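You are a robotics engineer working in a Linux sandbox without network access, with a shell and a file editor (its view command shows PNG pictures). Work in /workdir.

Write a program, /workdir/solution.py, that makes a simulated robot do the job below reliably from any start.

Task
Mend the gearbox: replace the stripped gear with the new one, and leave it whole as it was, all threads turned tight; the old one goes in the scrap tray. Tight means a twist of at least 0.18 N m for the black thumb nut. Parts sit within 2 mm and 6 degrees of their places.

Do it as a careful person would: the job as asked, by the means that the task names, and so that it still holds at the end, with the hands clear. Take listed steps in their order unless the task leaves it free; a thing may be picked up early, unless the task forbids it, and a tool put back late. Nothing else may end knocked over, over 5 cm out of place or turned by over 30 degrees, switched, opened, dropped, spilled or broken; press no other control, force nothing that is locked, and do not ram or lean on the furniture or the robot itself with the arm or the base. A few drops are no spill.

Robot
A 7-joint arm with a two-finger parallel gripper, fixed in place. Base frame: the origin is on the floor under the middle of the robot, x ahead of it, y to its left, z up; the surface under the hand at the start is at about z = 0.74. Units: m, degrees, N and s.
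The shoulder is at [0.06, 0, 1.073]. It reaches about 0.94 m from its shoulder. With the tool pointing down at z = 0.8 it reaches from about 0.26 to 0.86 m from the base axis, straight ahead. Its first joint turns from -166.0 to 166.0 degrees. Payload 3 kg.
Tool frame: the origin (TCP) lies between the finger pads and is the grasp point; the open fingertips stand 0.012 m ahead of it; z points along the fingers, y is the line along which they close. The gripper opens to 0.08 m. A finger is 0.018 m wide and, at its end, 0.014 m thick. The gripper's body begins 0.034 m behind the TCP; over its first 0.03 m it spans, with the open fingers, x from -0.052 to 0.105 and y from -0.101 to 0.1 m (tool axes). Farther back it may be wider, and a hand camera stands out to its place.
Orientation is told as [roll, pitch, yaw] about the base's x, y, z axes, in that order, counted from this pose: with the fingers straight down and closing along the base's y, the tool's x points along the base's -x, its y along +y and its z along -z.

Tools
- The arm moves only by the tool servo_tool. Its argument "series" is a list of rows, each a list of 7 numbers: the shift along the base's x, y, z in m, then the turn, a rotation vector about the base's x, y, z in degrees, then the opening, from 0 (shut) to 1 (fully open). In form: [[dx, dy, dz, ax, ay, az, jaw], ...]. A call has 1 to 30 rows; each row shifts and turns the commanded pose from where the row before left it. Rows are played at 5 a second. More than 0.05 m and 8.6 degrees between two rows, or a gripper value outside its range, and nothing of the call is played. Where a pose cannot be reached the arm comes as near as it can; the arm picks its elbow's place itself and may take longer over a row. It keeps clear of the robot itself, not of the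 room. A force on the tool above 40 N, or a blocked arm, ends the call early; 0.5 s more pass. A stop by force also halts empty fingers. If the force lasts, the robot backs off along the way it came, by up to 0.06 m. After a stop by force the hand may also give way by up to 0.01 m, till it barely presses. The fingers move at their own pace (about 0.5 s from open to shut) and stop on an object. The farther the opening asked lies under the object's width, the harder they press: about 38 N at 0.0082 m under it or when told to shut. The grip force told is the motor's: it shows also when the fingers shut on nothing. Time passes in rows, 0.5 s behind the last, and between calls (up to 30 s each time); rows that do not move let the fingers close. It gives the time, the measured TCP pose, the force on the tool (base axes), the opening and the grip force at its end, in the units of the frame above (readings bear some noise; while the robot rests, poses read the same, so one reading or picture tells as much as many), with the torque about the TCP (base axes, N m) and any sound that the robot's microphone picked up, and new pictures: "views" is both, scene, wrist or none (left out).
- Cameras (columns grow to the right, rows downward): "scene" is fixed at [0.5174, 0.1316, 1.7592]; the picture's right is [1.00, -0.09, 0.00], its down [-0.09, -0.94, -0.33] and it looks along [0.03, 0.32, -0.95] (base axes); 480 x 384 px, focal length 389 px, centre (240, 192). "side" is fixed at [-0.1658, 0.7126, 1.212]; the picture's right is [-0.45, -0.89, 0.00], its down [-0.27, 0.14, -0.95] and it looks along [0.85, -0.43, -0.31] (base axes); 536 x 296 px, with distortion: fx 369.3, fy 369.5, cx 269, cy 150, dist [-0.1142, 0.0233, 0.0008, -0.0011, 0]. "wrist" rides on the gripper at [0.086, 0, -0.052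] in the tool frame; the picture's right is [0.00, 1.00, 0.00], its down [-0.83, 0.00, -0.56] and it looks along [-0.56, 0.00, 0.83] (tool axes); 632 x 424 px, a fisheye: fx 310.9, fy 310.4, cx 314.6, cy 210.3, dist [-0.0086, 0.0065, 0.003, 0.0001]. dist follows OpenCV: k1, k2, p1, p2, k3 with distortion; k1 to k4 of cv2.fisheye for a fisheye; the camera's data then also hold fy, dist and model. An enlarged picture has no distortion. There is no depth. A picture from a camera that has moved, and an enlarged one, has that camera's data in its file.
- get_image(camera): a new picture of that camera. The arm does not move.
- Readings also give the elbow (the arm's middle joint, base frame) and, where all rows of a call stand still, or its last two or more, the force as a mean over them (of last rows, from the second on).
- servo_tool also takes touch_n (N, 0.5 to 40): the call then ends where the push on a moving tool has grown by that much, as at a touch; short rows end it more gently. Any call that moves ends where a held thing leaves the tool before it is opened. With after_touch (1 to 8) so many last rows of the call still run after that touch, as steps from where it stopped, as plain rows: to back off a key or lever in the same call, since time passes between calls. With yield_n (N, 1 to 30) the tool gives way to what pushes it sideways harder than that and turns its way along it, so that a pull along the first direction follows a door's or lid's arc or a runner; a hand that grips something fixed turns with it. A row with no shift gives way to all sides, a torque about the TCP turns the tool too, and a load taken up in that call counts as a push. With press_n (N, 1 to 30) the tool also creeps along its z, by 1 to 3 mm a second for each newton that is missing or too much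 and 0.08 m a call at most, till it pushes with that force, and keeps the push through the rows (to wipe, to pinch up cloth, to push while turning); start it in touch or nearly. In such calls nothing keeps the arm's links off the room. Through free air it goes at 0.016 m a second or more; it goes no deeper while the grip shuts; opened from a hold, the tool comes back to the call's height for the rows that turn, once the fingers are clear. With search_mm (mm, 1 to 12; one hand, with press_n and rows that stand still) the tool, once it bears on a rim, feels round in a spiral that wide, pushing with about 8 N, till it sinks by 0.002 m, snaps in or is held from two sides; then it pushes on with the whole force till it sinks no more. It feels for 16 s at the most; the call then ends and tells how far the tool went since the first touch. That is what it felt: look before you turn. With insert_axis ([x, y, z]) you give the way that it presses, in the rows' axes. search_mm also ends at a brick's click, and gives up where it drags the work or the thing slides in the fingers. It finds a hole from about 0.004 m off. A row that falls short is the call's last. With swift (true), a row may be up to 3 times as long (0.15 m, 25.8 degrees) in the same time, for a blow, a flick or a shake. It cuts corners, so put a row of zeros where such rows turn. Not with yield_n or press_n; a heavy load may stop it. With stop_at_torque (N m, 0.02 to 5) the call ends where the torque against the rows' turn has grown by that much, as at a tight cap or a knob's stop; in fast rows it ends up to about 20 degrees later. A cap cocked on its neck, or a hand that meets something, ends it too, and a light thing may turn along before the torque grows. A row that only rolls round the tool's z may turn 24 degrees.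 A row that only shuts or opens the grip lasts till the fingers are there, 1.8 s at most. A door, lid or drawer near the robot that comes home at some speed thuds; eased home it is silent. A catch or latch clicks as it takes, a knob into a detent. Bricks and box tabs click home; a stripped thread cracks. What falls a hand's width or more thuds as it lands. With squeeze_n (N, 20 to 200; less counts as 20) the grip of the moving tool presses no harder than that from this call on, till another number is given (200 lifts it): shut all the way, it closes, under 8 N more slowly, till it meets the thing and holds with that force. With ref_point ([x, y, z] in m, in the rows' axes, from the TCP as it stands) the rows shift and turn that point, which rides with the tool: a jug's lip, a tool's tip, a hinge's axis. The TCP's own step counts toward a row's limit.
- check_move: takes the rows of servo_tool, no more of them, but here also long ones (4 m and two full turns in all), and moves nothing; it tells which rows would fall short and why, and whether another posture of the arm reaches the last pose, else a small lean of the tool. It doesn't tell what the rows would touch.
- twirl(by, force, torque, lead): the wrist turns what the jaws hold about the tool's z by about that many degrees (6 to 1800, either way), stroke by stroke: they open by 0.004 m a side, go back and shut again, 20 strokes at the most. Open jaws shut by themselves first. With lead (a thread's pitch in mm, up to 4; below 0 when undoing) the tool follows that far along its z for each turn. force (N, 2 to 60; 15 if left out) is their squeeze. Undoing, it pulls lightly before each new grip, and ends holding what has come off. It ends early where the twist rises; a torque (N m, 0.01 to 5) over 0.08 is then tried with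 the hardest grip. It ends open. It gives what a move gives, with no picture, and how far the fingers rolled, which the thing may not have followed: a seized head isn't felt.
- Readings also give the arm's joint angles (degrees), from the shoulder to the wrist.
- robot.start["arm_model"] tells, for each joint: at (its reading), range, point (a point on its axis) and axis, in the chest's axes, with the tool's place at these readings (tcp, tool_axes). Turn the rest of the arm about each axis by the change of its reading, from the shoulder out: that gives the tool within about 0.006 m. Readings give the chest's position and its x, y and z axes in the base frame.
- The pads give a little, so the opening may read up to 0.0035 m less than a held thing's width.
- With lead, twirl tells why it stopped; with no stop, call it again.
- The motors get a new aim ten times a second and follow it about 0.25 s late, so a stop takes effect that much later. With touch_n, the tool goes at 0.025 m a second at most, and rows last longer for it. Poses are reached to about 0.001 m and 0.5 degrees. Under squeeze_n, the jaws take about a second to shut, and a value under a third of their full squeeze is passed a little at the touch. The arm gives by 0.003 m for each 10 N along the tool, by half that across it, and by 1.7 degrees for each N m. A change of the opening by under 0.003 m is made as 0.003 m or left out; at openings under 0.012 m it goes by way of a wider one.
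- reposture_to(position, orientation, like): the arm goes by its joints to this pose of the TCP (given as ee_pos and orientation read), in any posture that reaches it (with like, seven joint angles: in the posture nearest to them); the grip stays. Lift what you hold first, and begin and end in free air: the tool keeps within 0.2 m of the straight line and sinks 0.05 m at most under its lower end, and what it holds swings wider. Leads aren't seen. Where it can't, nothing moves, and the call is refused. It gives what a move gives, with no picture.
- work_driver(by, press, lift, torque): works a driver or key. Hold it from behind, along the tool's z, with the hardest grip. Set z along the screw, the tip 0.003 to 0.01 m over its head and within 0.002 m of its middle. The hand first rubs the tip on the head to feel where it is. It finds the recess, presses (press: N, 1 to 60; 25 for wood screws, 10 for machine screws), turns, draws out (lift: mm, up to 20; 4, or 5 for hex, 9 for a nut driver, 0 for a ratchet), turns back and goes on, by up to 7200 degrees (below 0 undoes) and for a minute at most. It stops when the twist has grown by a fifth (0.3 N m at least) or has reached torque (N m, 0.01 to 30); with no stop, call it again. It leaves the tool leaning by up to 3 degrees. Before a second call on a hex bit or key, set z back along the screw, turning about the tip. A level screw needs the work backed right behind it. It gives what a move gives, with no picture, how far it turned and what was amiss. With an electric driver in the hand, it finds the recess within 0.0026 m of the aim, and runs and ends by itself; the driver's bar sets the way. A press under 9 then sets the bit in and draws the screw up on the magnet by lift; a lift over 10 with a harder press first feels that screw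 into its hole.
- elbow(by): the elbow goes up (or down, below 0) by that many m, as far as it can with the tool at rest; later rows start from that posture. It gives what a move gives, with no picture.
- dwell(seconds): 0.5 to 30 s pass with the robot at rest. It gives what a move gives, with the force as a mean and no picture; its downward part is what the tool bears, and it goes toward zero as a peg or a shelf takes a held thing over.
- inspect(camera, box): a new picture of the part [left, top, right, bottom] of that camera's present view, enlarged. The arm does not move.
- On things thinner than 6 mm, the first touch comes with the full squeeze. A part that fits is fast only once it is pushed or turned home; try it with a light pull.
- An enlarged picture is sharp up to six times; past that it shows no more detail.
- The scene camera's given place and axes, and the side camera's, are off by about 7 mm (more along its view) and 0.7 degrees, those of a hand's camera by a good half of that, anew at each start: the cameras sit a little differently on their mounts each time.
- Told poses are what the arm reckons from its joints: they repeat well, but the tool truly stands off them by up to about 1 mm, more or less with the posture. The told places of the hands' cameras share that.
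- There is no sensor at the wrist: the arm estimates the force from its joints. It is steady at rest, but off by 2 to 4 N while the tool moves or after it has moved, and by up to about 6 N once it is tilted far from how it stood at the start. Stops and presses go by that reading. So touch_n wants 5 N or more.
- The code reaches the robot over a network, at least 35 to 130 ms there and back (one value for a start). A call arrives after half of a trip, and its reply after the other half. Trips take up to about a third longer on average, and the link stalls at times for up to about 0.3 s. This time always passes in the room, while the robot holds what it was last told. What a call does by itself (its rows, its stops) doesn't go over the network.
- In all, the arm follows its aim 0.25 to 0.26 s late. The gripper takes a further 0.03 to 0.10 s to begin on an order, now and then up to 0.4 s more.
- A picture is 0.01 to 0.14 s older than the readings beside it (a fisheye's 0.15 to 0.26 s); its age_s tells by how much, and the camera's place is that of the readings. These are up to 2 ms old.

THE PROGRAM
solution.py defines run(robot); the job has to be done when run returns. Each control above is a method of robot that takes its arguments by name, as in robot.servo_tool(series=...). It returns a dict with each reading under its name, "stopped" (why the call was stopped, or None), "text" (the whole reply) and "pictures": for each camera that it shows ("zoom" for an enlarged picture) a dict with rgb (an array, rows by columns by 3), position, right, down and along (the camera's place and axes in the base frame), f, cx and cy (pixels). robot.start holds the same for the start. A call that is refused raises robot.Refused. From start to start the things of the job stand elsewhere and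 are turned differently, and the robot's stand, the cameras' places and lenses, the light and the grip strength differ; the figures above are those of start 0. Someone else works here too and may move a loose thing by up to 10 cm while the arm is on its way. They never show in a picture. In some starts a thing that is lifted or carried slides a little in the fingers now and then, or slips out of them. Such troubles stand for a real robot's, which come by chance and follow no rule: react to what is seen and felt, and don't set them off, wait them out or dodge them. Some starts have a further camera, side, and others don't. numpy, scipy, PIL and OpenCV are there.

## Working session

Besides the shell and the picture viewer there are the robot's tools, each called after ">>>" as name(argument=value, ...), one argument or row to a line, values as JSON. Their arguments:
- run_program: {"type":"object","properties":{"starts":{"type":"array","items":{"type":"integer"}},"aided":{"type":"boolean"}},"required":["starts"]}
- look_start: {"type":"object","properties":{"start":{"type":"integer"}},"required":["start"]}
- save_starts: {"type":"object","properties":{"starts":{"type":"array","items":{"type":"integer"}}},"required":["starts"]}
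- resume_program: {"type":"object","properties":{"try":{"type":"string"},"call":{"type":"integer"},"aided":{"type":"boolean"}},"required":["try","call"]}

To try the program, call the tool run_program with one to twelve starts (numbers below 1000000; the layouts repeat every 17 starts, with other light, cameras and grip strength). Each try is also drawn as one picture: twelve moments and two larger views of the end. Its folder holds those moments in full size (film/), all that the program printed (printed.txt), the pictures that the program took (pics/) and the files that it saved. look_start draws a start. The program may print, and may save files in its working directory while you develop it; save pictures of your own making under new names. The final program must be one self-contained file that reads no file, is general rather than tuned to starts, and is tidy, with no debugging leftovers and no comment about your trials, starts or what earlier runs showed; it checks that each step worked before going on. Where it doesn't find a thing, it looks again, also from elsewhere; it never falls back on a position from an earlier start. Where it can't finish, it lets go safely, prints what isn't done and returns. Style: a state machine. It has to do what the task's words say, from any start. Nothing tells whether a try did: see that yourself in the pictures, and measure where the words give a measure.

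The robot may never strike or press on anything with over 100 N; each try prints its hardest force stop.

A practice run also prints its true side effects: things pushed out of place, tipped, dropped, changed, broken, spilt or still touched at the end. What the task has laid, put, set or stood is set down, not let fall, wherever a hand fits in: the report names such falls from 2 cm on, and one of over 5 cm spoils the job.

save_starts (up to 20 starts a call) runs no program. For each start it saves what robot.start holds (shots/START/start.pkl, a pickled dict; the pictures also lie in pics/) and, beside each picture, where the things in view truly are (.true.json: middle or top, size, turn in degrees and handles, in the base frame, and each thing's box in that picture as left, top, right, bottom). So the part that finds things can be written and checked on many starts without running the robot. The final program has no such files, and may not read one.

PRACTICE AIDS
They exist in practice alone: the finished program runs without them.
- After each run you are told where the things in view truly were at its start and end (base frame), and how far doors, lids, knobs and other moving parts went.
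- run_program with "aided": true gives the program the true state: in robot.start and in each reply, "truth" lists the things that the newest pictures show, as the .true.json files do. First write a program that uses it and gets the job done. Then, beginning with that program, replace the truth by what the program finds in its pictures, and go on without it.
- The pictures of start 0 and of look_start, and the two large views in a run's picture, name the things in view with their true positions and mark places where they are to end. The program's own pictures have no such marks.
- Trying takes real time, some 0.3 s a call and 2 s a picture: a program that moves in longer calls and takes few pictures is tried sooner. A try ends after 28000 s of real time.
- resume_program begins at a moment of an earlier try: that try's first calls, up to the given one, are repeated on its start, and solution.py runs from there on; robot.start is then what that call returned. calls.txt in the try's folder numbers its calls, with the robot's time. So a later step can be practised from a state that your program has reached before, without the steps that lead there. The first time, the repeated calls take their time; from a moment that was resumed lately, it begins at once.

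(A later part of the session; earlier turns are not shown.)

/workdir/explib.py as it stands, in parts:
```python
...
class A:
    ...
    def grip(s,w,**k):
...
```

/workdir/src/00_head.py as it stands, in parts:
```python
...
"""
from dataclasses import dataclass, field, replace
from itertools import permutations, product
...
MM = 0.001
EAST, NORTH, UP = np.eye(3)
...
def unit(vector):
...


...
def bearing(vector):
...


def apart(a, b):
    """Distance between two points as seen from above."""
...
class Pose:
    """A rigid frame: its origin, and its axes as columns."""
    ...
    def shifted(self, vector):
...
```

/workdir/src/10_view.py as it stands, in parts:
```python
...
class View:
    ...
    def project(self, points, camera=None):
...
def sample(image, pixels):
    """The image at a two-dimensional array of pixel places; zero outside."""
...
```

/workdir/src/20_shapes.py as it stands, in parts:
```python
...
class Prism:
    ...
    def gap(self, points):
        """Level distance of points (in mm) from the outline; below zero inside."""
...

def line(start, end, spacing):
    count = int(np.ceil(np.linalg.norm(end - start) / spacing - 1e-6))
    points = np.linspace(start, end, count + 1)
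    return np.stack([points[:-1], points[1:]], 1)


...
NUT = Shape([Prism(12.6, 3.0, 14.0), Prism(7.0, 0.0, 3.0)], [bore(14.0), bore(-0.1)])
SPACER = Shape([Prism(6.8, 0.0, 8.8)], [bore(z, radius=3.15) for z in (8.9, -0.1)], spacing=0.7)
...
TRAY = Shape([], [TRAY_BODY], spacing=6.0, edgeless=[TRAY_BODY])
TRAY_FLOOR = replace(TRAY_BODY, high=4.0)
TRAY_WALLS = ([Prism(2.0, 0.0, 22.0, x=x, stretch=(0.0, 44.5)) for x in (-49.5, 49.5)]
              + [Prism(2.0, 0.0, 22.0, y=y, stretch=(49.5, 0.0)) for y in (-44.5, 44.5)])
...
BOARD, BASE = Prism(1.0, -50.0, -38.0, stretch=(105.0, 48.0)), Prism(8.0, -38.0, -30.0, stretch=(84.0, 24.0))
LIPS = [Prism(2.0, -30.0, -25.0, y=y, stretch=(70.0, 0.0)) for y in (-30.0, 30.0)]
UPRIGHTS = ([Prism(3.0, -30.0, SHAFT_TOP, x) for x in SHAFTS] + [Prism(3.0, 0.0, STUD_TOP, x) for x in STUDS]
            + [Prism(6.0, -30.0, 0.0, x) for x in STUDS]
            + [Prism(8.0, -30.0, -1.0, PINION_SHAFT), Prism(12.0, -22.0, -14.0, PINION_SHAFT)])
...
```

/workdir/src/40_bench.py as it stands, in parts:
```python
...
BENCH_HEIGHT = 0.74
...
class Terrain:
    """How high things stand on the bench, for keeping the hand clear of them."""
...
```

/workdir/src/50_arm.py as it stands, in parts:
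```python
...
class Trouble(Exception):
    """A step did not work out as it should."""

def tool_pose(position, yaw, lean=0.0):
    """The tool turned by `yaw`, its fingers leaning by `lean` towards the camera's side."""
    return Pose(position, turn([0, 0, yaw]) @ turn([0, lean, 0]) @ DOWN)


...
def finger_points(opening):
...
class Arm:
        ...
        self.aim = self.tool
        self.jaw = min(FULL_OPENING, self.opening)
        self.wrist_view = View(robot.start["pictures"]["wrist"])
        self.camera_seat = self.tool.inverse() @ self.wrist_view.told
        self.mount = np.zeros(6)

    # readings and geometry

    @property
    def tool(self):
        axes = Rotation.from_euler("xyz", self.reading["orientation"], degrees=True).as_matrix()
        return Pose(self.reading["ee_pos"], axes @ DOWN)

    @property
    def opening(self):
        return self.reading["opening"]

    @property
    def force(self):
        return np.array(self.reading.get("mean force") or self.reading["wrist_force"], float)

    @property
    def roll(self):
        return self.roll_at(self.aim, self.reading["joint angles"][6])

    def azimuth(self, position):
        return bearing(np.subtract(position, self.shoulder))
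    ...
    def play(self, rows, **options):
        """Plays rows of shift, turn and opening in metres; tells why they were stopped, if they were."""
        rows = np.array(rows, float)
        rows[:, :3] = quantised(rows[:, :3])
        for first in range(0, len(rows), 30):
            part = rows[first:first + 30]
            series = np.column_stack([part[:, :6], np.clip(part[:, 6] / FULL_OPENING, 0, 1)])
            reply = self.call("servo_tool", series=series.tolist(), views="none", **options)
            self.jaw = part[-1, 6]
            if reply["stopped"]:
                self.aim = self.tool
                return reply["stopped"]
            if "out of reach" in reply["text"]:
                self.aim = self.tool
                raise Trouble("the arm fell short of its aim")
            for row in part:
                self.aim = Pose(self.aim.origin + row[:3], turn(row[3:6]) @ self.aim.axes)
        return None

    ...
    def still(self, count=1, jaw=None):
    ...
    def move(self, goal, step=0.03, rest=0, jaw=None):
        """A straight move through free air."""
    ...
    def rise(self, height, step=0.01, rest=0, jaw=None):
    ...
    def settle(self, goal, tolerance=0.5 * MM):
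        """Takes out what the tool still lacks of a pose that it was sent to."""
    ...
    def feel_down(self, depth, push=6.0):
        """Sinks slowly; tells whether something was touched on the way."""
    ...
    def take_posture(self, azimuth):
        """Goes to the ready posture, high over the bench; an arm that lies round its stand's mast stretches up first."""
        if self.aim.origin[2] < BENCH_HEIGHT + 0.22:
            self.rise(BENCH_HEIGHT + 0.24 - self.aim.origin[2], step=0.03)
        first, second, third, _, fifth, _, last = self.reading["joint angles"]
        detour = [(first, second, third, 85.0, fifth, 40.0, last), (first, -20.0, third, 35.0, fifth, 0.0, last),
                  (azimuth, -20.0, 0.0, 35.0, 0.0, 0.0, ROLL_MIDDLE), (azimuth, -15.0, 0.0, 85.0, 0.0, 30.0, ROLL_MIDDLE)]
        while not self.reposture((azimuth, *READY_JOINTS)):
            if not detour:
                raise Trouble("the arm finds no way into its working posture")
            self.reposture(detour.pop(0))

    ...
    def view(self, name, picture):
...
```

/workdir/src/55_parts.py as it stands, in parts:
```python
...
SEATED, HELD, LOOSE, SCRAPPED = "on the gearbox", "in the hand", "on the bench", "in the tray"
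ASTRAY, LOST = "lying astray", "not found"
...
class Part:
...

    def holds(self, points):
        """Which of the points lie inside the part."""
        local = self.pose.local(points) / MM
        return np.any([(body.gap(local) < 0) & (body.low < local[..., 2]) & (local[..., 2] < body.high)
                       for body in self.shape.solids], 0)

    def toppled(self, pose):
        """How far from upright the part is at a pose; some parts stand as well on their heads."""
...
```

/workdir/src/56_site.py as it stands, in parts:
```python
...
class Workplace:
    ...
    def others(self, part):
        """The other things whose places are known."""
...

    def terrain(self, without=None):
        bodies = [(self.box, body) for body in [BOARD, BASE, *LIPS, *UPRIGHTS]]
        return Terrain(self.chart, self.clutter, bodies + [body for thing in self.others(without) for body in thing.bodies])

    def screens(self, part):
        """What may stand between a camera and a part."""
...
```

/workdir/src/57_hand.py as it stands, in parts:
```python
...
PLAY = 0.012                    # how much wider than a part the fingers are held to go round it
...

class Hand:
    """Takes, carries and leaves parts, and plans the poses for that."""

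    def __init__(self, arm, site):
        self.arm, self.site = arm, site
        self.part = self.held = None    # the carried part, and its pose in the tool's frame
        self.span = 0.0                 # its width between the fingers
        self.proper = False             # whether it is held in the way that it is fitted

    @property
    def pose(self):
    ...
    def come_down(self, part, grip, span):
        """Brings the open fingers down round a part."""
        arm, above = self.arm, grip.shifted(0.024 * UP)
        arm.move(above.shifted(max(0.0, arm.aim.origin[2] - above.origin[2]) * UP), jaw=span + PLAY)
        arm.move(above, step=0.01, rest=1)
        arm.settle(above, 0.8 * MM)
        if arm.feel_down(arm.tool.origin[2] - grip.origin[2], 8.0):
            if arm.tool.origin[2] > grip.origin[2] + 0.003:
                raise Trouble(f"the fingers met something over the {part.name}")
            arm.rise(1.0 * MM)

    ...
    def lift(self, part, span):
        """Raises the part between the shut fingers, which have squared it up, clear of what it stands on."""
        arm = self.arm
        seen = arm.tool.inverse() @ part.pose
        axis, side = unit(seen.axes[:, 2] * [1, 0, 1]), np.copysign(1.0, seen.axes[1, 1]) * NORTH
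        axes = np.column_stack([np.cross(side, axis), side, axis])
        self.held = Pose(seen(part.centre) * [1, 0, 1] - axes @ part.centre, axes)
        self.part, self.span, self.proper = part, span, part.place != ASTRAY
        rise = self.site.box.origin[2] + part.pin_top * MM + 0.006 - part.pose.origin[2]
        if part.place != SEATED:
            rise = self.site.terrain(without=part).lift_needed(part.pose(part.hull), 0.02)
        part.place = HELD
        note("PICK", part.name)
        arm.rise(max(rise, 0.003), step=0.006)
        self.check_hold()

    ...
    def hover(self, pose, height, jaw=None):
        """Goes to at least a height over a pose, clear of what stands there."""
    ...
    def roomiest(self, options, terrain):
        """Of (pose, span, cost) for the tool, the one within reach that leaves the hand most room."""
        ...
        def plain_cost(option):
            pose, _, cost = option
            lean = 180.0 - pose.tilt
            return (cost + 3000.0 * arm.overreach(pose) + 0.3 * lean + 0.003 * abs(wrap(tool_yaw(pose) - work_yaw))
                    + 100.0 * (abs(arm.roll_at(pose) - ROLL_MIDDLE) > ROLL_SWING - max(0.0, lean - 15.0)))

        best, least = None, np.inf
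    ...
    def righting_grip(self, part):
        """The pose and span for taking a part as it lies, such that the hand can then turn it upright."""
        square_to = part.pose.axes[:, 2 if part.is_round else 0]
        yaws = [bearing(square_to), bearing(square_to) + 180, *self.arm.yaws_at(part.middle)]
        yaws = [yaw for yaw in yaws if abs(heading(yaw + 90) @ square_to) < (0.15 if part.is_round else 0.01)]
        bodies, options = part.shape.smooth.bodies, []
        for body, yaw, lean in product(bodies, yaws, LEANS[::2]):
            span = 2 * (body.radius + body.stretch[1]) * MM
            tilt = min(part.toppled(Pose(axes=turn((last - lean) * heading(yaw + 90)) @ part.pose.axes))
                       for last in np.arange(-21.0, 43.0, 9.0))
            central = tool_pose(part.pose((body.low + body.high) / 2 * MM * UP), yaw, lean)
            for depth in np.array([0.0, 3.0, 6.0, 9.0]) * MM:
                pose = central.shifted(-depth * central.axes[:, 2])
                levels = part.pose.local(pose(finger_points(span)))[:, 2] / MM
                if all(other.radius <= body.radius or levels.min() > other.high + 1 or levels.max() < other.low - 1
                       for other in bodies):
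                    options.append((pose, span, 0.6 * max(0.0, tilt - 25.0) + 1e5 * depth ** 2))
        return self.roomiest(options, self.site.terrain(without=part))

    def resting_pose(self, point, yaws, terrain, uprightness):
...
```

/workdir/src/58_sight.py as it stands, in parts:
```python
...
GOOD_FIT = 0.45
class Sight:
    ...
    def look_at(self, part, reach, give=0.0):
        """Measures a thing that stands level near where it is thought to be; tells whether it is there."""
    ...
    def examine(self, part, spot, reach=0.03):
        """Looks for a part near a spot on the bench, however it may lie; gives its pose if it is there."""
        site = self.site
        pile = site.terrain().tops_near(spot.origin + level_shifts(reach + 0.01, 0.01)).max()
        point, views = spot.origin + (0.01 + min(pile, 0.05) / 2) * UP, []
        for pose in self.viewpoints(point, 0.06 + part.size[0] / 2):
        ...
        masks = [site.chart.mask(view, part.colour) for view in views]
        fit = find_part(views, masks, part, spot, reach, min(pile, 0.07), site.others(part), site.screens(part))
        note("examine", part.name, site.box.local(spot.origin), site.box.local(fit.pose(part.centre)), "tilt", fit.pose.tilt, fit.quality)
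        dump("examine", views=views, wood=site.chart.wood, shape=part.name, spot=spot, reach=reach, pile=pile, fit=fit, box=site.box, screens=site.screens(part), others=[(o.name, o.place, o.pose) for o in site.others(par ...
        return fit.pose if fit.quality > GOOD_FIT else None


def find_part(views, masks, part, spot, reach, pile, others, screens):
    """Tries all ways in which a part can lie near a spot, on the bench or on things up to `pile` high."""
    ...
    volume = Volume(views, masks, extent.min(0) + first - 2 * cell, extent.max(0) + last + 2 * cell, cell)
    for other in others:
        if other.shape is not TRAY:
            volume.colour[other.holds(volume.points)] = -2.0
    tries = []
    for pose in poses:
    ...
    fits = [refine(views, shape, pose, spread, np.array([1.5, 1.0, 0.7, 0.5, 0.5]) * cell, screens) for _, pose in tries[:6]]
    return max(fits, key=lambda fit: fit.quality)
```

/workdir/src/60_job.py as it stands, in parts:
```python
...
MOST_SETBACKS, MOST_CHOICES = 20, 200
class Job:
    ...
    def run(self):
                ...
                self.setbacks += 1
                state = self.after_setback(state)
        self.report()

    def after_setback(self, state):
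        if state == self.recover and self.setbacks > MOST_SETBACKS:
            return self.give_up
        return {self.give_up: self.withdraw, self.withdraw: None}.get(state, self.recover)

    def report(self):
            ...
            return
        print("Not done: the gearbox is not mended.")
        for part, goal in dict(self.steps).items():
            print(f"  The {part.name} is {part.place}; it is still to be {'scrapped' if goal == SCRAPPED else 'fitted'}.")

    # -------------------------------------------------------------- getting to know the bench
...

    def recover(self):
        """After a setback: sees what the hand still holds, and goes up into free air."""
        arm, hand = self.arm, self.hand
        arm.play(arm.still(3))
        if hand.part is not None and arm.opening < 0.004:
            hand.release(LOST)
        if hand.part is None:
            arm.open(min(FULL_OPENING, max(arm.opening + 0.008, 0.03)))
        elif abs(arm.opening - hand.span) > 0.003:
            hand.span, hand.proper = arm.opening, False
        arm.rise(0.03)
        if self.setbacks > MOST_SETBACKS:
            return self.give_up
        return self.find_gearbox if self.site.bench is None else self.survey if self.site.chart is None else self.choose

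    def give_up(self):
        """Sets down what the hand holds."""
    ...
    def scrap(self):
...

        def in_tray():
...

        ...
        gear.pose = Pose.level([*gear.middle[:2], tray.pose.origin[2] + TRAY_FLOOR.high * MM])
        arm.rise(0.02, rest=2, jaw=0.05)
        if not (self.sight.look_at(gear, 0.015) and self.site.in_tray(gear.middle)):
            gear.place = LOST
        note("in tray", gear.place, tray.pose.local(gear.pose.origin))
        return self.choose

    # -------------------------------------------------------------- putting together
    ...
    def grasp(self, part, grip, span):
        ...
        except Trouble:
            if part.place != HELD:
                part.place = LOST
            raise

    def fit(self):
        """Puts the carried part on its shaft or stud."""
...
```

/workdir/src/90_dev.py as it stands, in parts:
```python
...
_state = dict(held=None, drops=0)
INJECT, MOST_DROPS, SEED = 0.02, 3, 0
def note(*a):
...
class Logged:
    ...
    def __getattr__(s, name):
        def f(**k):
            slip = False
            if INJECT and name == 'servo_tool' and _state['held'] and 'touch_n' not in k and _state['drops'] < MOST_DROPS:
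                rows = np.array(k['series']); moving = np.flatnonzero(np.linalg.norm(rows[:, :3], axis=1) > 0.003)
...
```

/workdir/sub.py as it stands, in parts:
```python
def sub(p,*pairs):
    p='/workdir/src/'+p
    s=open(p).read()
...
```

```bash
cd /workdir && cat > tmp/e1.py <<'E'
import sys; sys.path.insert(0,'/workdir')
from sub import sub
sub('00_head.py',("from dataclasses import","from contextlib import suppress\nfrom dataclasses import"))
sub('20_shapes.py',
('''def line(start, end, spacing):''','''def within(points, bodies, depth=0.0):
    """Which points lie at least so many millimetres deep in any of the bodies, given as (pose, prism)."""
    found = np.zeros(points.shape[:-1], bool)
    for pose, body in bodies:
        local = pose.local(points) / MM
        found |= (body.gap(local) < -depth) & (body.low + depth < local[..., 2]) & (local[..., 2] < body.high - depth)
    return found


def line(start, end, spacing):'''))
sub('50_arm.py',
('''def tool_pose(position''','''class Shortfall(Trouble):
    """The arm could not get to a pose from the posture it was in."""


def tool_pose(position'''),
('''                return reply["stopped"]''','''                return reply["stopped"].split(";")[0]'''),
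('''raise Trouble("the arm fell short of its aim")''','''raise Shortfall("the arm fell short of its aim")'''),
('''        if self.aim.origin[2] < BENCH_HEIGHT + 0.22:
            self.rise(BENCH_HEIGHT + 0.24 - self.aim.origin[2], step=0.03)
''','''        if self.aim.origin[2] < BENCH_HEIGHT + 0.22:
            with suppress(Shortfall):
                self.rise(BENCH_HEIGHT + 0.24 - self.aim.origin[2], step=0.03)
'''))
sub('55_parts.py',
('''    @property
    def bodies(self):
        """Upright bodies, as (pose, prism), that take up the room of the part as it lies."""
        if self.shape is TRAY:
            return [(self.pose, body) for body in [TRAY_FLOOR, *TRAY_WALLS]]
        if self.pose.tilt < 8.0:
            return [(self.pose, body) for body in self.shape.smooth.solids]
''','''    @property
    def solids(self):
        """What the part consists of, as (pose, prism)."""
        return [(self.pose, body) for body in ([TRAY_FLOOR, *TRAY_WALLS] if self.shape is TRAY else self.shape.smooth.solids)]

    @property
    def bodies(self):
        """Upright bodies that take up the room of the part as it lies."""
        if self.pose.tilt < 8.0:
            return self.solids
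'''),
('''    def holds(self, points):
        """Which of the points lie inside the part."""
        local = self.pose.local(points) / MM
        return np.any([(body.gap(local) < 0) & (body.low < local[..., 2]) & (local[..., 2] < body.high)
                       for body in self.shape.solids], 0)

''',''))
sub('56_site.py',
('''    def terrain(self, without=None):
        bodies = [(self.box, body) for body in [BOARD, BASE, *LIPS, *UPRIGHTS]]
        return Terrain(self.chart, self.clutter, bodies + [body for thing in self.others(without) for body in thing.bodies])
''','''    @property
    def fixtures(self):
        return [(self.box, body) for body in [BOARD, BASE, *LIPS, *UPRIGHTS]]

    def terrain(self, without=None):
        bodies = [body for thing in self.others(without) for body in thing.bodies]
        return Terrain(self.chart, self.clutter, self.fixtures + bodies)

    def solids(self, without):
        return self.fixtures + [solid for thing in self.others(without) for solid in thing.solids]
'''))
sub('58_sight.py',
('''        fit = find_part(views, masks, part, spot, reach, min(pile, 0.07), site.others(part), site.screens(part))
''','''        fit = find_part(views, masks, part, spot, reach, min(pile, 0.07), site.solids(part), site.screens(part))
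'''),
('''        return fit.pose if fit.quality > GOOD_FIT else None
''','''        return fit.pose if fit.quality > (0.6 if isinstance(part.shape, Gear) else 0.72) else None
'''),
('''def find_part(views, masks, part, spot, reach, pile, others, screens):''','''def find_part(views, masks, part, spot, reach, pile, solids, screens):'''),
('''    for other in others:
        if other.shape is not TRAY:
            volume.colour[other.holds(volume.points)] = -2.0
''','''    volume.colour[within(volume.points, solids)] = -2.0
'''),
('''    return max(fits, key=lambda fit: fit.quality)
''','''    for fit in fits:
        colour = np.mean([sample(mask, view.project(fit.pose(part.core))[None]) for view, mask in zip(views, masks)])
        if colour < 0.3 or within(fit.pose(part.hull), solids, 2.0).mean() > 0.08:
            fit.quality = 0.0
    return max(fits, key=lambda fit: fit.quality)
'''))
sub('57_hand.py',
('''        self.proper = False             # whether it is held in the way that it is fitted
''','''        self.proper = False             # whether it is held in the way that it is fitted
        self.misses = []                # grips that have failed since a part was last lifted
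'''),
('''        """Brings the open fingers down round a part."""
        arm, above = self.arm, grip.shifted(0.024 * UP)
        arm.move(above.shifted(max(0.0, arm.aim.origin[2] - above.origin[2]) * UP), jaw=span + PLAY)
        arm.move(above, step=0.01, rest=1)
        arm.settle(above, 0.8 * MM)
        if arm.feel_down(arm.tool.origin[2] - grip.origin[2], 8.0):
            if arm.tool.origin[2] > grip.origin[2] + 0.003:
''','''        """Brings the open fingers down round a part, from where they hover over it."""
        arm = self.arm
        above = Pose([*grip.origin[:2], arm.aim.origin[2]], grip.axes)
        arm.move(above, rest=2, jaw=span + PLAY)
        arm.settle(above, 0.8 * MM)
        if arm.feel_down(arm.tool.origin[2] - grip.origin[2], 8.0):
            if arm.tool.origin[2] > grip.origin[2] + (0.006 if part.place == ASTRAY else 0.003):
'''),
('''        axis, side = unit(seen.axes[:, 2] * [1, 0, 1]), np.copysign(1.0, seen.axes[1, 1]) * NORTH
        axes = np.column_stack([np.cross(side, axis), side, axis])
        self.held = Pose(seen(part.centre) * [1, 0, 1] - axes @ part.centre, axes)
        self.part, self.span, self.proper = part, span, part.place != ASTRAY
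''','''        axis, side = unit(seen.axes[:, 2] * [1, 0, 1]), np.copysign(1.0, seen.axes[1, 1]) * NORTH
        by_faces = abs(seen.axes[1, 2]) > 0.7
        axes = seen.axes if by_faces else np.column_stack([np.cross(side, axis), side, axis])
        self.held = Pose(seen(part.centre) * [1, 0, 1] - axes @ part.centre, axes)
        self.part, self.span, self.proper, self.misses = part, span, part.place != ASTRAY, []
'''),
('''            lean = 180.0 - pose.tilt
            return (cost + 3000.0''','''            lean = 180.0 - pose.tilt
            cost += 25.0 * sum(apart(pose.origin, miss.origin) < 0.02 and np.sum(pose.axes * miss.axes) > 2.9
                               for miss in self.misses)
            return (cost + 3000.0'''),
('''            for depth in np.array([0.0, 3.0, 6.0, 9.0]) * MM:
                pose = central.shifted(-depth * central.axes[:, 2])
                levels = part.pose.local(pose(finger_points(span)))[:, 2] / MM
                if all(other.radius <= body.radius or levels.min() > other.high + 1 or levels.max() < other.low - 1
                       for other in bodies):
                    options.append((pose, span, 0.6 * max(0.0, tilt - 25.0) + 1e5 * depth ** 2))
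        return self.roomiest(options, self.site.terrain(without=part))
''','''            for pose, cost in off_centre(central):
                levels = part.pose.local(pose(finger_points(span)))[:, 2] / MM
                if all(other.radius <= body.radius or levels.min() > other.high + 1 or levels.max() < other.low - 1
                       for other in bodies):
                    options.append((pose, span, cost + 0.6 * max(0.0, tilt - 25.0)))
        if part.shape in (NUT, SPACER) and abs(part.pose.tilt - 90.0) < 12.0:
            options += [(pose, part.shape.height, cost + 45.0) for side in (-90, 90)
                        for pose, cost in off_centre(tool_pose(part.middle, bearing(square_to) + side))]
        return self.roomiest(options, self.site.terrain(without=part))
'''),
('''class Hand:''','''def off_centre(grip):
    """Grips a little beside or short of one, for tight places, each with a cost."""
    for shift in np.array(list(product((0, -6, 6), (0, -4, 4), (0, -3, -6, -9)))):
        yield Pose(grip(shift * MM), grip.axes), 0.1 * float(shift @ shift)


class Hand:'''))
sub('60_job.py',
('''                state = self.after_setback(state)
''','''                state = self.after_setback(state, trouble)
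'''),
('''    def after_setback(self, state):
        if state == self.recover and self.setbacks > MOST_SETBACKS:
            return self.give_up
        return {self.give_up: self.withdraw, self.withdraw: None}.get(state, self.recover)
''','''    def after_setback(self, state, trouble):
        if state in (self.give_up, self.withdraw):
            return self.withdraw if state == self.give_up else None
        if state in (self.recover, self.rearrange) and self.setbacks > MOST_SETBACKS:
            return self.give_up
        return self.rearrange if isinstance(trouble, Shortfall) else self.recover
'''),
('''        print("Not done: the gearbox is not mended.")
        for part, goal in dict(self.steps).items():
            print(f"  The {part.name} is {part.place}; it is still to be {'scrapped' if goal == SCRAPPED else 'fitted'}.")
''','''        print(f"The gearbox is not mended. The {self.part.name} is {self.part.place}. Not done:")
        for part, goal in self.steps:
            print(f"  putting the {part.name} {goal}" + ", tight" * (goal == SEATED and part in self.site.nuts))
'''),
('''    def recover(self):
        """After a setback: sees what the hand still holds, and goes up into free air."""
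        arm, hand = self.arm, self.hand
        arm.play(arm.still(3))
''','''    def feel_hand(self):
        """Sees what the hand still holds; an empty one opens."""
        arm, hand = self.arm, self.hand
        arm.play(arm.still(3))
'''),
('''        arm.rise(0.03)
        if self.setbacks > MOST_SETBACKS:
''','''
    def recover(self):
        """After a setback: up into free air."""
        self.feel_hand()
        self.arm.rise(0.03)
        return self.resume

    def rearrange(self):
        """After the arm has fallen short: back into its working posture."""
        self.feel_hand()
        self.arm.take_posture(self.arm.azimuth((self.site.box or self.arm.aim).origin))
        return self.resume

    def resume(self):
        if self.setbacks > MOST_SETBACKS:
'''),
('''            if part.place != HELD:
                part.place = LOST
            raise
''','''            if part.place != HELD:
                part.place = LOST
                self.hand.misses.append(grip)
            raise
'''),
('''        arm.rise(0.02, rest=2, jaw=0.05)
        if not (self.sight.look_at(gear, 0.015) and self.site.in_tray(gear.middle)):
            gear.place = LOST
        note("in tray", gear.place, tray.pose.local(gear.pose.origin))
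        return self.choose
''','''        return self.check_tray

    def check_tray(self):
        """A look at the tray, and at the stripped gear in it."""
        gear, tray = self.part, self.site.tray
        self.hand.hover(self.arm.aim, 0.02, jaw=0.05)
        if not self.sight.look_at(tray, 0.01):
            tray.place = LOST
        if not (self.sight.look_at(gear, 0.015) and self.site.in_tray(gear.middle)):
            gear.place = LOST
        note("in tray", gear.place, tray.pose.local(gear.pose.origin))
        return self.choose
'''))
sub('90_dev.py',
("INJECT, MOST_DROPS, SEED = 0.02, 3, 0","INJECT, MOST_DROPS, SEED, ONLY = 0.05, 4, 0, ('stripped gear', 'new gear')"),
("and _state['held'] and 'touch_n'","and _state['held'] and (not ONLY or _state['held'] in ONLY) and 'touch_n'"))
E
python3 tmp/e1.py && sh build.sh && cat sub.py && grep -n "return max(fits" src/58_sight.py
```

```text
def sub(p,*pairs):
    p='/workdir/src/'+p
    s=open(p).read()
    for a,b in pairs:
        assert s.count(a)==1,(p,a,s.count(a))
        s=s.replace(a,b)
    open(p,'w').write(s)
121:    return max(fits, key=lambda fit: fit.quality)
```

>>> run_program(
  starts=[3,4,6,7,9,10,12,13],
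  aided=true,
)

```text
start 3: the program ran to its end; ended at 855 s after 358 calls; force stops 0; side effects: none; picture: runs/022_start3/film.png
truly, at the start (base frame, m): new gear middle [0.247, 0.642, 0.75], turned -57.0 degrees; double gear middle [0.008, 0.69, 0.774], turned 0.0 degrees; input pinion middle [-0.026, 0.69, 0.774], turned 0.0 degrees; gearbox top plate middle [0.013, 0.69, 0.794], turned 0.0 degrees; black thumb nut middle [-0.055, 0.69, 0.805], turned 0.0 degrees; black thumb nut middle [0.081, 0.69, 0.805], turned 0.0 degrees; stripped gear middle [0.043, 0.69, 0.77], turned 0.0 degrees; scrap tray top [0.198, 0.76, 0.744], turned 0.0 degrees; long side board middle [-0.297, 0.585, 0.761], turned 0.0 degrees; long side board middle [-0.297, 0.629, 0.761], turned 0.0 degrees; mudguard middle [-0.302, 0.685, 0.756], turned 0.0 degrees; mudguard middle [-0.302, 0.743, 0.756], turned 0.0 degrees
truly, at the end (base frame, m): new gear middle [0.043, 0.69, 0.77], turned -62.0 degrees; double gear middle [0.008, 0.69, 0.774], turned 0.0 degrees; input pinion middle [-0.026, 0.69, 0.774], turned 0.0 degrees; gearbox top plate middle [0.013, 0.69, 0.794], turned 0.0 degrees; black thumb nut middle [-0.055, 0.69, 0.805], turned 136.0 degrees; black thumb nut middle [0.081, 0.69, 0.805], turned 144.0 degrees; stripped gear middle [0.198, 0.754, 0.754], turned -65.0 degrees; scrap tray top [0.198, 0.76, 0.744], turned 0.0 degrees; long side board middle [-0.297, 0.585, 0.761], turned 0.0 degrees; long side board middle [-0.297, 0.629, 0.761], turned 0.0 degrees
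Setback in take_off: the arm was stopped in row 1: the held thing left the tool (injected)
The gearbox is mended: the new gear is in, both nuts are tight, the old gear is in the tray.

start 4: the program ran to its end; ended at 1204 s after 488 calls; force stops 0; side effects: none; picture: runs/022_start4/film.png
truly, at the start (base frame, m): new gear middle [0.228, 0.612, 0.75], turned 149.0 degrees; double gear middle [0.158, 0.74, 0.774], turned 0.0 degrees; input pinion middle [0.124, 0.74, 0.774], turned 0.0 degrees; gearbox top plate middle [0.163, 0.74, 0.794], turned 0.0 degrees; black thumb nut middle [0.095, 0.74, 0.805], turned 0.0 degrees; black thumb nut middle [0.231, 0.74, 0.805], turned 0.0 degrees; stripped gear middle [0.192, 0.74, 0.77], turned 0.0 degrees; scrap tray top [0.347, 0.81, 0.744], turned 0.0 degrees
truly, at the end (base frame, m): new gear middle [0.192, 0.74, 0.77], turned -144.0 degrees; double gear middle [0.157, 0.74, 0.774], turned 8.0 degrees; input pinion middle [0.124, 0.74, 0.774], turned 0.0 degrees; gearbox top plate middle [0.163, 0.74, 0.794], turned 0.0 degrees; black thumb nut middle [0.095, 0.74, 0.805], turned 154.0 degrees; black thumb nut middle [0.231, 0.74, 0.805], turned 156.0 degrees; stripped gear middle [0.348, 0.812, 0.754], turned -152.0 degrees; scrap tray top [0.348, 0.81, 0.744], turned 0.0 degrees; long side board middle [-0.148, 0.635, 0.761], turned 0.0 degrees; long side board middle [-0.148, 0.679, 0.761], turned 0.0 degrees; mudguard middle [-0.153, 0.735, 0.756], turned 0.0 degrees
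Setback in take_off: the arm was stopped in row 1: the held thing left the tool (injected)
Setback in scrap: the arm was stopped in row 1: the held thing left the tool (injected)
Setback in pick_up: the fingers do not hold the stripped gear
Setback in park: the arm was stopped in row 1: the held thing left the tool (injected)
Setback in fit: the arm was stopped in row 1: the held thing left the tool (injected)
Setback in fetch: the double gear is not where it was
The gearbox is mended: the new gear is in, both nuts are tight, the old gear is in the tray.

start 6: the program ran to its end; ended at 1145 s after 477 calls; force stops 0; side effects: none; picture: runs/022_start6/film.png
truly, at the start (base frame, m): new gear middle [0.215, 0.542, 0.75], turned -11.0 degrees; double gear middle [0.358, 0.64, 0.774], turned 0.0 degrees; input pinion middle [0.324, 0.64, 0.774], turned 0.0 degrees; gearbox top plate middle [0.363, 0.64, 0.794], turned 0.0 degrees; black thumb nut middle [0.295, 0.64, 0.805], turned 0.0 degrees; black thumb nut middle [0.431, 0.64, 0.805], turned 0.0 degrees; stripped gear middle [0.393, 0.64, 0.77], turned 0.0 degrees; scrap tray top [0.435, 0.511, 0.744], turned 83.0 degrees; long side board middle [0.053, 0.535, 0.761], turned 0.0 degrees; long side board middle [0.053, 0.579, 0.761], turned 0.0 degrees; mudguard middle [0.048, 0.635, 0.756], turned 0.0 degrees; mudguard middle [0.048, 0.693, 0.756], turned 0.0 degrees; short end board middle [0.038, 0.747, 0.756], turned 90.0 degrees; canopy hoop middle [0.135, 0.795, 0.763], turned 0.0 degrees; canopy hoop middle [0.179, 0.795, 0.763], turned 0.0 degrees; short end board middle [0.038, 0.792, 0.756], turned 90.0 degrees
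truly, at the end (base frame, m): new gear middle [0.393, 0.64, 0.77], turned -144.0 degrees; double gear middle [0.358, 0.64, 0.774], turned 0.0 degrees; input pinion middle [0.324, 0.64, 0.774], turned 0.0 degrees; gearbox top plate middle [0.363, 0.64, 0.794], turned 0.0 degrees; black thumb nut middle [0.295, 0.64, 0.805], turned 150.0 degrees; black thumb nut middle [0.431, 0.64, 0.805], turned 53.0 degrees; stripped gear middle [0.422, 0.505, 0.754], turned 3.0 degrees; scrap tray top [0.422, 0.505, 0.744], turned 89.0 degrees; long side board middle [0.053, 0.535, 0.761], turned 0.0 degrees; long side board middle [0.053, 0.579, 0.761], turned 0.0 degrees; scrap tray middle [0.422, 0.505, 0.751], turned 89.0 degrees; mudguard middle [0.048, 0.635, 0.756], turned 0.0 degrees; mudguard middle [0.048, 0.693, 0.756], turned 0.0 degrees; canopy hoop middle [0.179, 0.795, 0.763], turned 0.0 degrees
Setback in fit: the arm was stopped in row 1: the held thing left the tool (injected)
Setback in pick_up: the fingers do not hold the new gear
Setback in park: the arm was stopped in row 1: the held thing left the tool (injected)
Setback in fit: the arm was stopped in row 1: the held thing left the tool (injected)
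Setback in park: the arm was stopped in row 1: the held thing left the tool (injected)
The gearbox is mended: the new gear is in, both nuts are tight, the old gear is in the tray.

start 7: the program ran to its end; ended at 956 s after 392 calls; force stops 1, the hardest at 40 N; side effects: none; picture: runs/022_start7/film.png
truly, at the start (base frame, m): new gear middle [0.194, 0.573, 0.75], turned -95.0 degrees; double gear middle [0.058, 0.69, 0.774], turned 0.0 degrees; input pinion middle [0.024, 0.69, 0.774], turned 0.0 degrees; gearbox top plate middle [0.063, 0.69, 0.794], turned 0.0 degrees; black thumb nut middle [-0.005, 0.69, 0.805], turned 0.0 degrees; black thumb nut middle [0.131, 0.69, 0.805], turned 0.0 degrees; stripped gear middle [0.093, 0.69, 0.77], turned 0.0 degrees; scrap tray top [0.248, 0.76, 0.744], turned 0.0 degrees
truly, at the end (base frame, m): new gear middle [0.092, 0.69, 0.77], turned -74.0 degrees; double gear middle [0.058, 0.69, 0.774], turned 0.0 degrees; input pinion middle [0.024, 0.69, 0.774], turned 0.0 degrees; gearbox top plate middle [0.062, 0.69, 0.794], turned 0.0 degrees; black thumb nut middle [-0.005, 0.69, 0.805], turned 117.0 degrees; black thumb nut middle [0.131, 0.69, 0.805], turned 177.0 degrees; stripped gear middle [0.246, 0.754, 0.754], turned 66.0 degrees; scrap tray top [0.248, 0.76, 0.744], turned 0.0 degrees; long side board middle [-0.247, 0.585, 0.761], turned 0.0 degrees; long side board middle [-0.247, 0.629, 0.761], turned 0.0 degrees; mudguard middle [-0.252, 0.685, 0.756], turned 0.0 degrees
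Setback in take_off: the arm was stopped in row 1: the held thing left the tool (injected)
Setback in scrap: the arm was stopped in row 1: the held thing left the tool (injected)
Setback in fit: the arm was stopped in row 1: the held thing left the tool (injected)
The gearbox is mended: the new gear is in, both nuts are tight, the old gear is in the tray.

start 9: the program ran to its end; ended at 777 s after 323 calls; force stops 1, the hardest at 40 N; side effects: none; picture: runs/022_start9/film.png
truly, at the start (base frame, m): new gear middle [0.821, 0.047, 0.75], turned 105.0 degrees; double gear middle [0.74, -0.057, 0.774], turned -90.0 degrees; input pinion middle [0.74, -0.023, 0.774], turned -90.0 degrees; gearbox top plate middle [0.74, -0.062, 0.794], turned -90.0 degrees; black thumb nut middle [0.74, 0.006, 0.805], turned -90.0 degrees; black thumb nut middle [0.74, -0.13, 0.805], turned -90.0 degrees; stripped gear middle [0.74, -0.092, 0.77], turned -90.0 degrees; scrap tray top [0.607, -0.223, 0.744], turned 67.0 degrees
truly, at the end (base frame, m): new gear middle [0.74, -0.092, 0.77], turned -174.0 degrees; double gear middle [0.74, -0.057, 0.774], turned -90.0 degrees; input pinion middle [0.74, -0.023, 0.774], turned -90.0 degrees; gearbox top plate middle [0.74, -0.063, 0.794], turned -90.0 degrees; black thumb nut middle [0.74, 0.006, 0.805], turned 53.0 degrees; black thumb nut middle [0.74, -0.13, 0.805], turned 66.0 degrees; stripped gear middle [0.603, -0.22, 0.754], turned -47.0 degrees; scrap tray top [0.607, -0.223, 0.744], turned 67.0 degrees; scrap tray middle [0.607, -0.223, 0.751], turned 67.0 degrees; long side board middle [0.635, 0.248, 0.761], turned -90.0 degrees; long side board middle [0.679, 0.248, 0.761],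 turned -90.0 degrees; mudguard middle [0.735, 0.253, 0.756], turned -90.0 degrees
Setback in park: the arm was stopped in row 15: the held thing left the tool
The gearbox is mended: the new gear is in, both nuts are tight, the old gear is in the tray.

start 10: the program ran to its end; ended at 1196 s after 471 calls; force stops 18, the hardest at 40 N; side effects: scrap tray was pushed out of place; picture: runs/022_start10/film.png
truly, at the start (base frame, m): new gear middle [0.15, 0.579, 0.75], turned 99.0 degrees; double gear middle [0.058, 0.74, 0.774], turned 0.0 degrees; input pinion middle [0.024, 0.74, 0.774], turned 0.0 degrees; gearbox top plate middle [0.063, 0.74, 0.794], turned 0.0 degrees; black thumb nut middle [-0.005, 0.74, 0.805], turned 0.0 degrees; black thumb nut middle [0.131, 0.74, 0.805], turned 0.0 degrees; stripped gear middle [0.092, 0.74, 0.77], turned 0.0 degrees; scrap tray top [0.233, 0.754, 0.744], turned -9.0 degrees
truly, at the end (base frame, m): new gear middle [0.15, 0.579, 0.75], turned 99.0 degrees; shaft collar middle [0.224, 0.58, 0.744], turned -41.0 degrees; double gear middle [0.062, 0.499, 0.754], turned 4.0 degrees; input pinion middle [0.024, 0.74, 0.774], turned 0.0 degrees; gearbox top plate middle [0.003, 0.58, 0.744], turned 0.0 degrees; black thumb nut middle [-0.097, 0.64, 0.747], turned 145.0 degrees; black thumb nut middle [0.223, 0.639, 0.747], turned 168.0 degrees; stripped gear middle [0.344, 0.633, 0.754], turned -159.0 degrees; scrap tray top [0.37, 0.64, 0.744], turned -22.0 degrees; scrap tray middle [0.37, 0.64, 0.751], turned -22.0 degrees
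row 15: the force on the tool passed its limit at 40 N (the readings are from after the stop)
Setback in search: the arm was stopped in row 17: the force on the tool passed its limit at 40 N (the readings are from after the stop)
Setback in search: the arm was stopped in row 14: the force on the tool passed its limit at 40 N (the readings are from after the stop)
Setback in search: the arm was stopped in row 14: the force on the tool passed its limit at 40 N (the readings are from after the stop)
Setback in search: the arm was stopped in row 11: the force on the tool passed its limit at 40 N (the readings are from after the stop)
Setback in search: the arm was stopped in row 17: the force on the tool passed its limit at 40 N (the readings are from after the stop)
Setback in search: the arm was stopped in row 14: the force on the tool passed its limit at 40 N (the readings are from after the stop)
Setback in search: the arm was stopped in row 15: the force on the tool passed its limit at 40 N (the readings are from after the stop)
Setback in search: the arm was stopped in row 13: the force on the tool passed its limit at 40 N (the readings are from after the stop)
Setback in search: the arm was stopped in row 16: the force on the tool passed its limit at 40 N (the readings are from after the stop)
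Setback in search: the arm was stopped in row 16: the force on the tool passed its limit at 40 N (the readings are from after the stop)
Setback in search: the arm was stopped in row 14: the force on the tool passed its limit at 40 N (the readings are from after the stop)
Setback in search: the arm was stopped in row 10: the force on the tool passed its limit at 40 N (the readings are from after the stop)
Setback in search: the arm was stopped in row 12: the force on the tool passed its limit at 40 N (the readings are from after the stop)
Setback in search: the arm was stopped in row 15: the force on the tool passed its limit at 40 N (the readings are from after the stop)
Setback in search: the arm was stopped in row 16: the force on the tool passed its limit at 40 N (the readings are from after the stop)
The gearbox is not mended. The stripped gear is not found. Not done:
  putting the stripped gear in the tray
  putting the new gear on the gearbox
  putting the spacer on the gearbox
  putting the double gear on the gearbox
  putting the top plate on the gearbox
  putting the right thumb nut on the gearbox, tight
  putting the left thumb nut on the gearbox, tight

start 12: the program ran to its end; ended at 697 s after 303 calls; force stops 0; side effects: none; picture: runs/022_start12/film.png
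truly, at the start (base frame, m): new gear middle [0.267, 0.771, 0.75], turned -60.0 degrees; double gear middle [0.058, 0.69, 0.774], turned 0.0 degrees; input pinion middle [0.024, 0.69, 0.774], turned 0.0 degrees; gearbox top plate middle [0.063, 0.69, 0.794], turned 0.0 degrees; black thumb nut middle [-0.005, 0.69, 0.805], turned 0.0 degrees; black thumb nut middle [0.131, 0.69, 0.805], turned 0.0 degrees; stripped gear middle [0.093, 0.69, 0.77], turned 0.0 degrees; scrap tray top [0.249, 0.545, 0.744], turned -33.0 degrees; scrap tray middle [0.249, 0.545, 0.751], turned -33.0 degrees; long side board middle [-0.247, 0.585, 0.761], turned 0.0 degrees; long side board middle [-0.247, 0.629, 0.761], turned 0.0 degrees
truly, at the end (base frame, m): new gear middle [0.093, 0.69, 0.77], turned -96.0 degrees; double gear middle [0.058, 0.69, 0.774], turned -1.0 degrees; input pinion middle [0.024, 0.69, 0.774], turned 0.0 degrees; gearbox top plate middle [0.063, 0.69, 0.794], turned 0.0 degrees; black thumb nut middle [-0.005, 0.69, 0.805], turned 123.0 degrees; black thumb nut middle [0.131, 0.69, 0.805], turned 171.0 degrees; stripped gear middle [0.248, 0.54, 0.754], turned 31.0 degrees; scrap tray top [0.249, 0.545, 0.744], turned -33.0 degrees; scrap tray middle [0.249, 0.545, 0.751], turned -33.0 degrees; long side board middle [-0.247, 0.585, 0.761], turned 0.0 degrees; long side board middle [-0.247, 0.629, 0.761], turned 0.0 degrees; mudguard middle [-0.252, 0.685, 0.756], turned 0.0 degrees
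The gearbox is mended: the new gear is in, both nuts are tight, the old gear is in the tray.

start 13: the program ran to its end; ended at 1078 s after 339 calls; force stops 0; side effects: none; picture: runs/022_start13/film.png
truly, at the start (base frame, m): new gear middle [0.804, -0.117, 0.75], turned -91.0 degrees; double gear middle [0.69, -0.208, 0.774], turned -90.0 degrees; input pinion middle [0.69, -0.174, 0.774], turned -90.0 degrees; gearbox top plate middle [0.69, -0.213, 0.794], turned -90.0 degrees; black thumb nut middle [0.69, -0.145, 0.805], turned -90.0 degrees; black thumb nut middle [0.69, -0.281, 0.805], turned -90.0 degrees; stripped gear middle [0.69, -0.242, 0.77], turned -90.0 degrees; scrap tray top [0.76, -0.397, 0.744], turned -90.0 degrees; long side board middle [0.585, 0.098, 0.761], turned -90.0 degrees; long side board middle [0.629, 0.098, 0.761], turned -90.0 degrees; mudguard middle [0.685, 0.103, 0.756], turned -90.0 degrees; mudguard middle [0.743, 0.103, 0.756], turned -90.0 degrees
truly, at the end (base frame, m): new gear middle [0.804, -0.117, 0.75], turned -91.0 degrees; shaft collar middle [0.501, -0.325, 0.744], turned -62.0 degrees; double gear middle [0.57, -0.352, 0.754], turned -90.0 degrees; input pinion middle [0.69, -0.174, 0.774], turned -90.0 degrees; gearbox top plate middle [0.549, -0.213, 0.744], turned -90.0 degrees; black thumb nut middle [0.589, -0.053, 0.747], turned 72.0 degrees; black thumb nut middle [0.64, -0.404, 0.747], turned 78.0 degrees; stripped gear middle [0.69, -0.242, 0.77], turned -88.0 degrees; scrap tray top [0.76, -0.397, 0.744], turned -90.0 degrees; long side board middle [0.585, 0.098, 0.761], turned -90.0 degrees; long side board middle [0.629, 0.098, 0.761], turned -90.0 degrees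; mudguard middle [0.685, 0.103, 0.756], turned -90.0 degrees; mudguard middle [0.743, 0.103, 0.756], turned -90.0 degrees; canopy hoop middle [0.845, -0.029, 0.763], turned -90.0 degrees; canopy hoop middle [0.845, 0.015, 0.763], turned -90.0 degrees; short end board middle [0.797, 0.112, 0.756], turned 0.0 degrees
Setback in take_off: the arm was stopped in row 1: the held thing left the tool (injected)
Setback in search: the stripped gear was not found
Setback in search: the stripped gear was not found
Setback in search: the stripped gear was not found
The gearbox is not mended. The stripped gear is not found. Not done:
  putting the stripped gear in the tray
  putting the new gear on the gearbox
  putting the spacer on the gearbox
  putting the double gear on the gearbox
  putting the top plate on the gearbox
  putting the right thumb nut on the gearbox, tight
  putting the left thumb nut on the gearbox, tight
```

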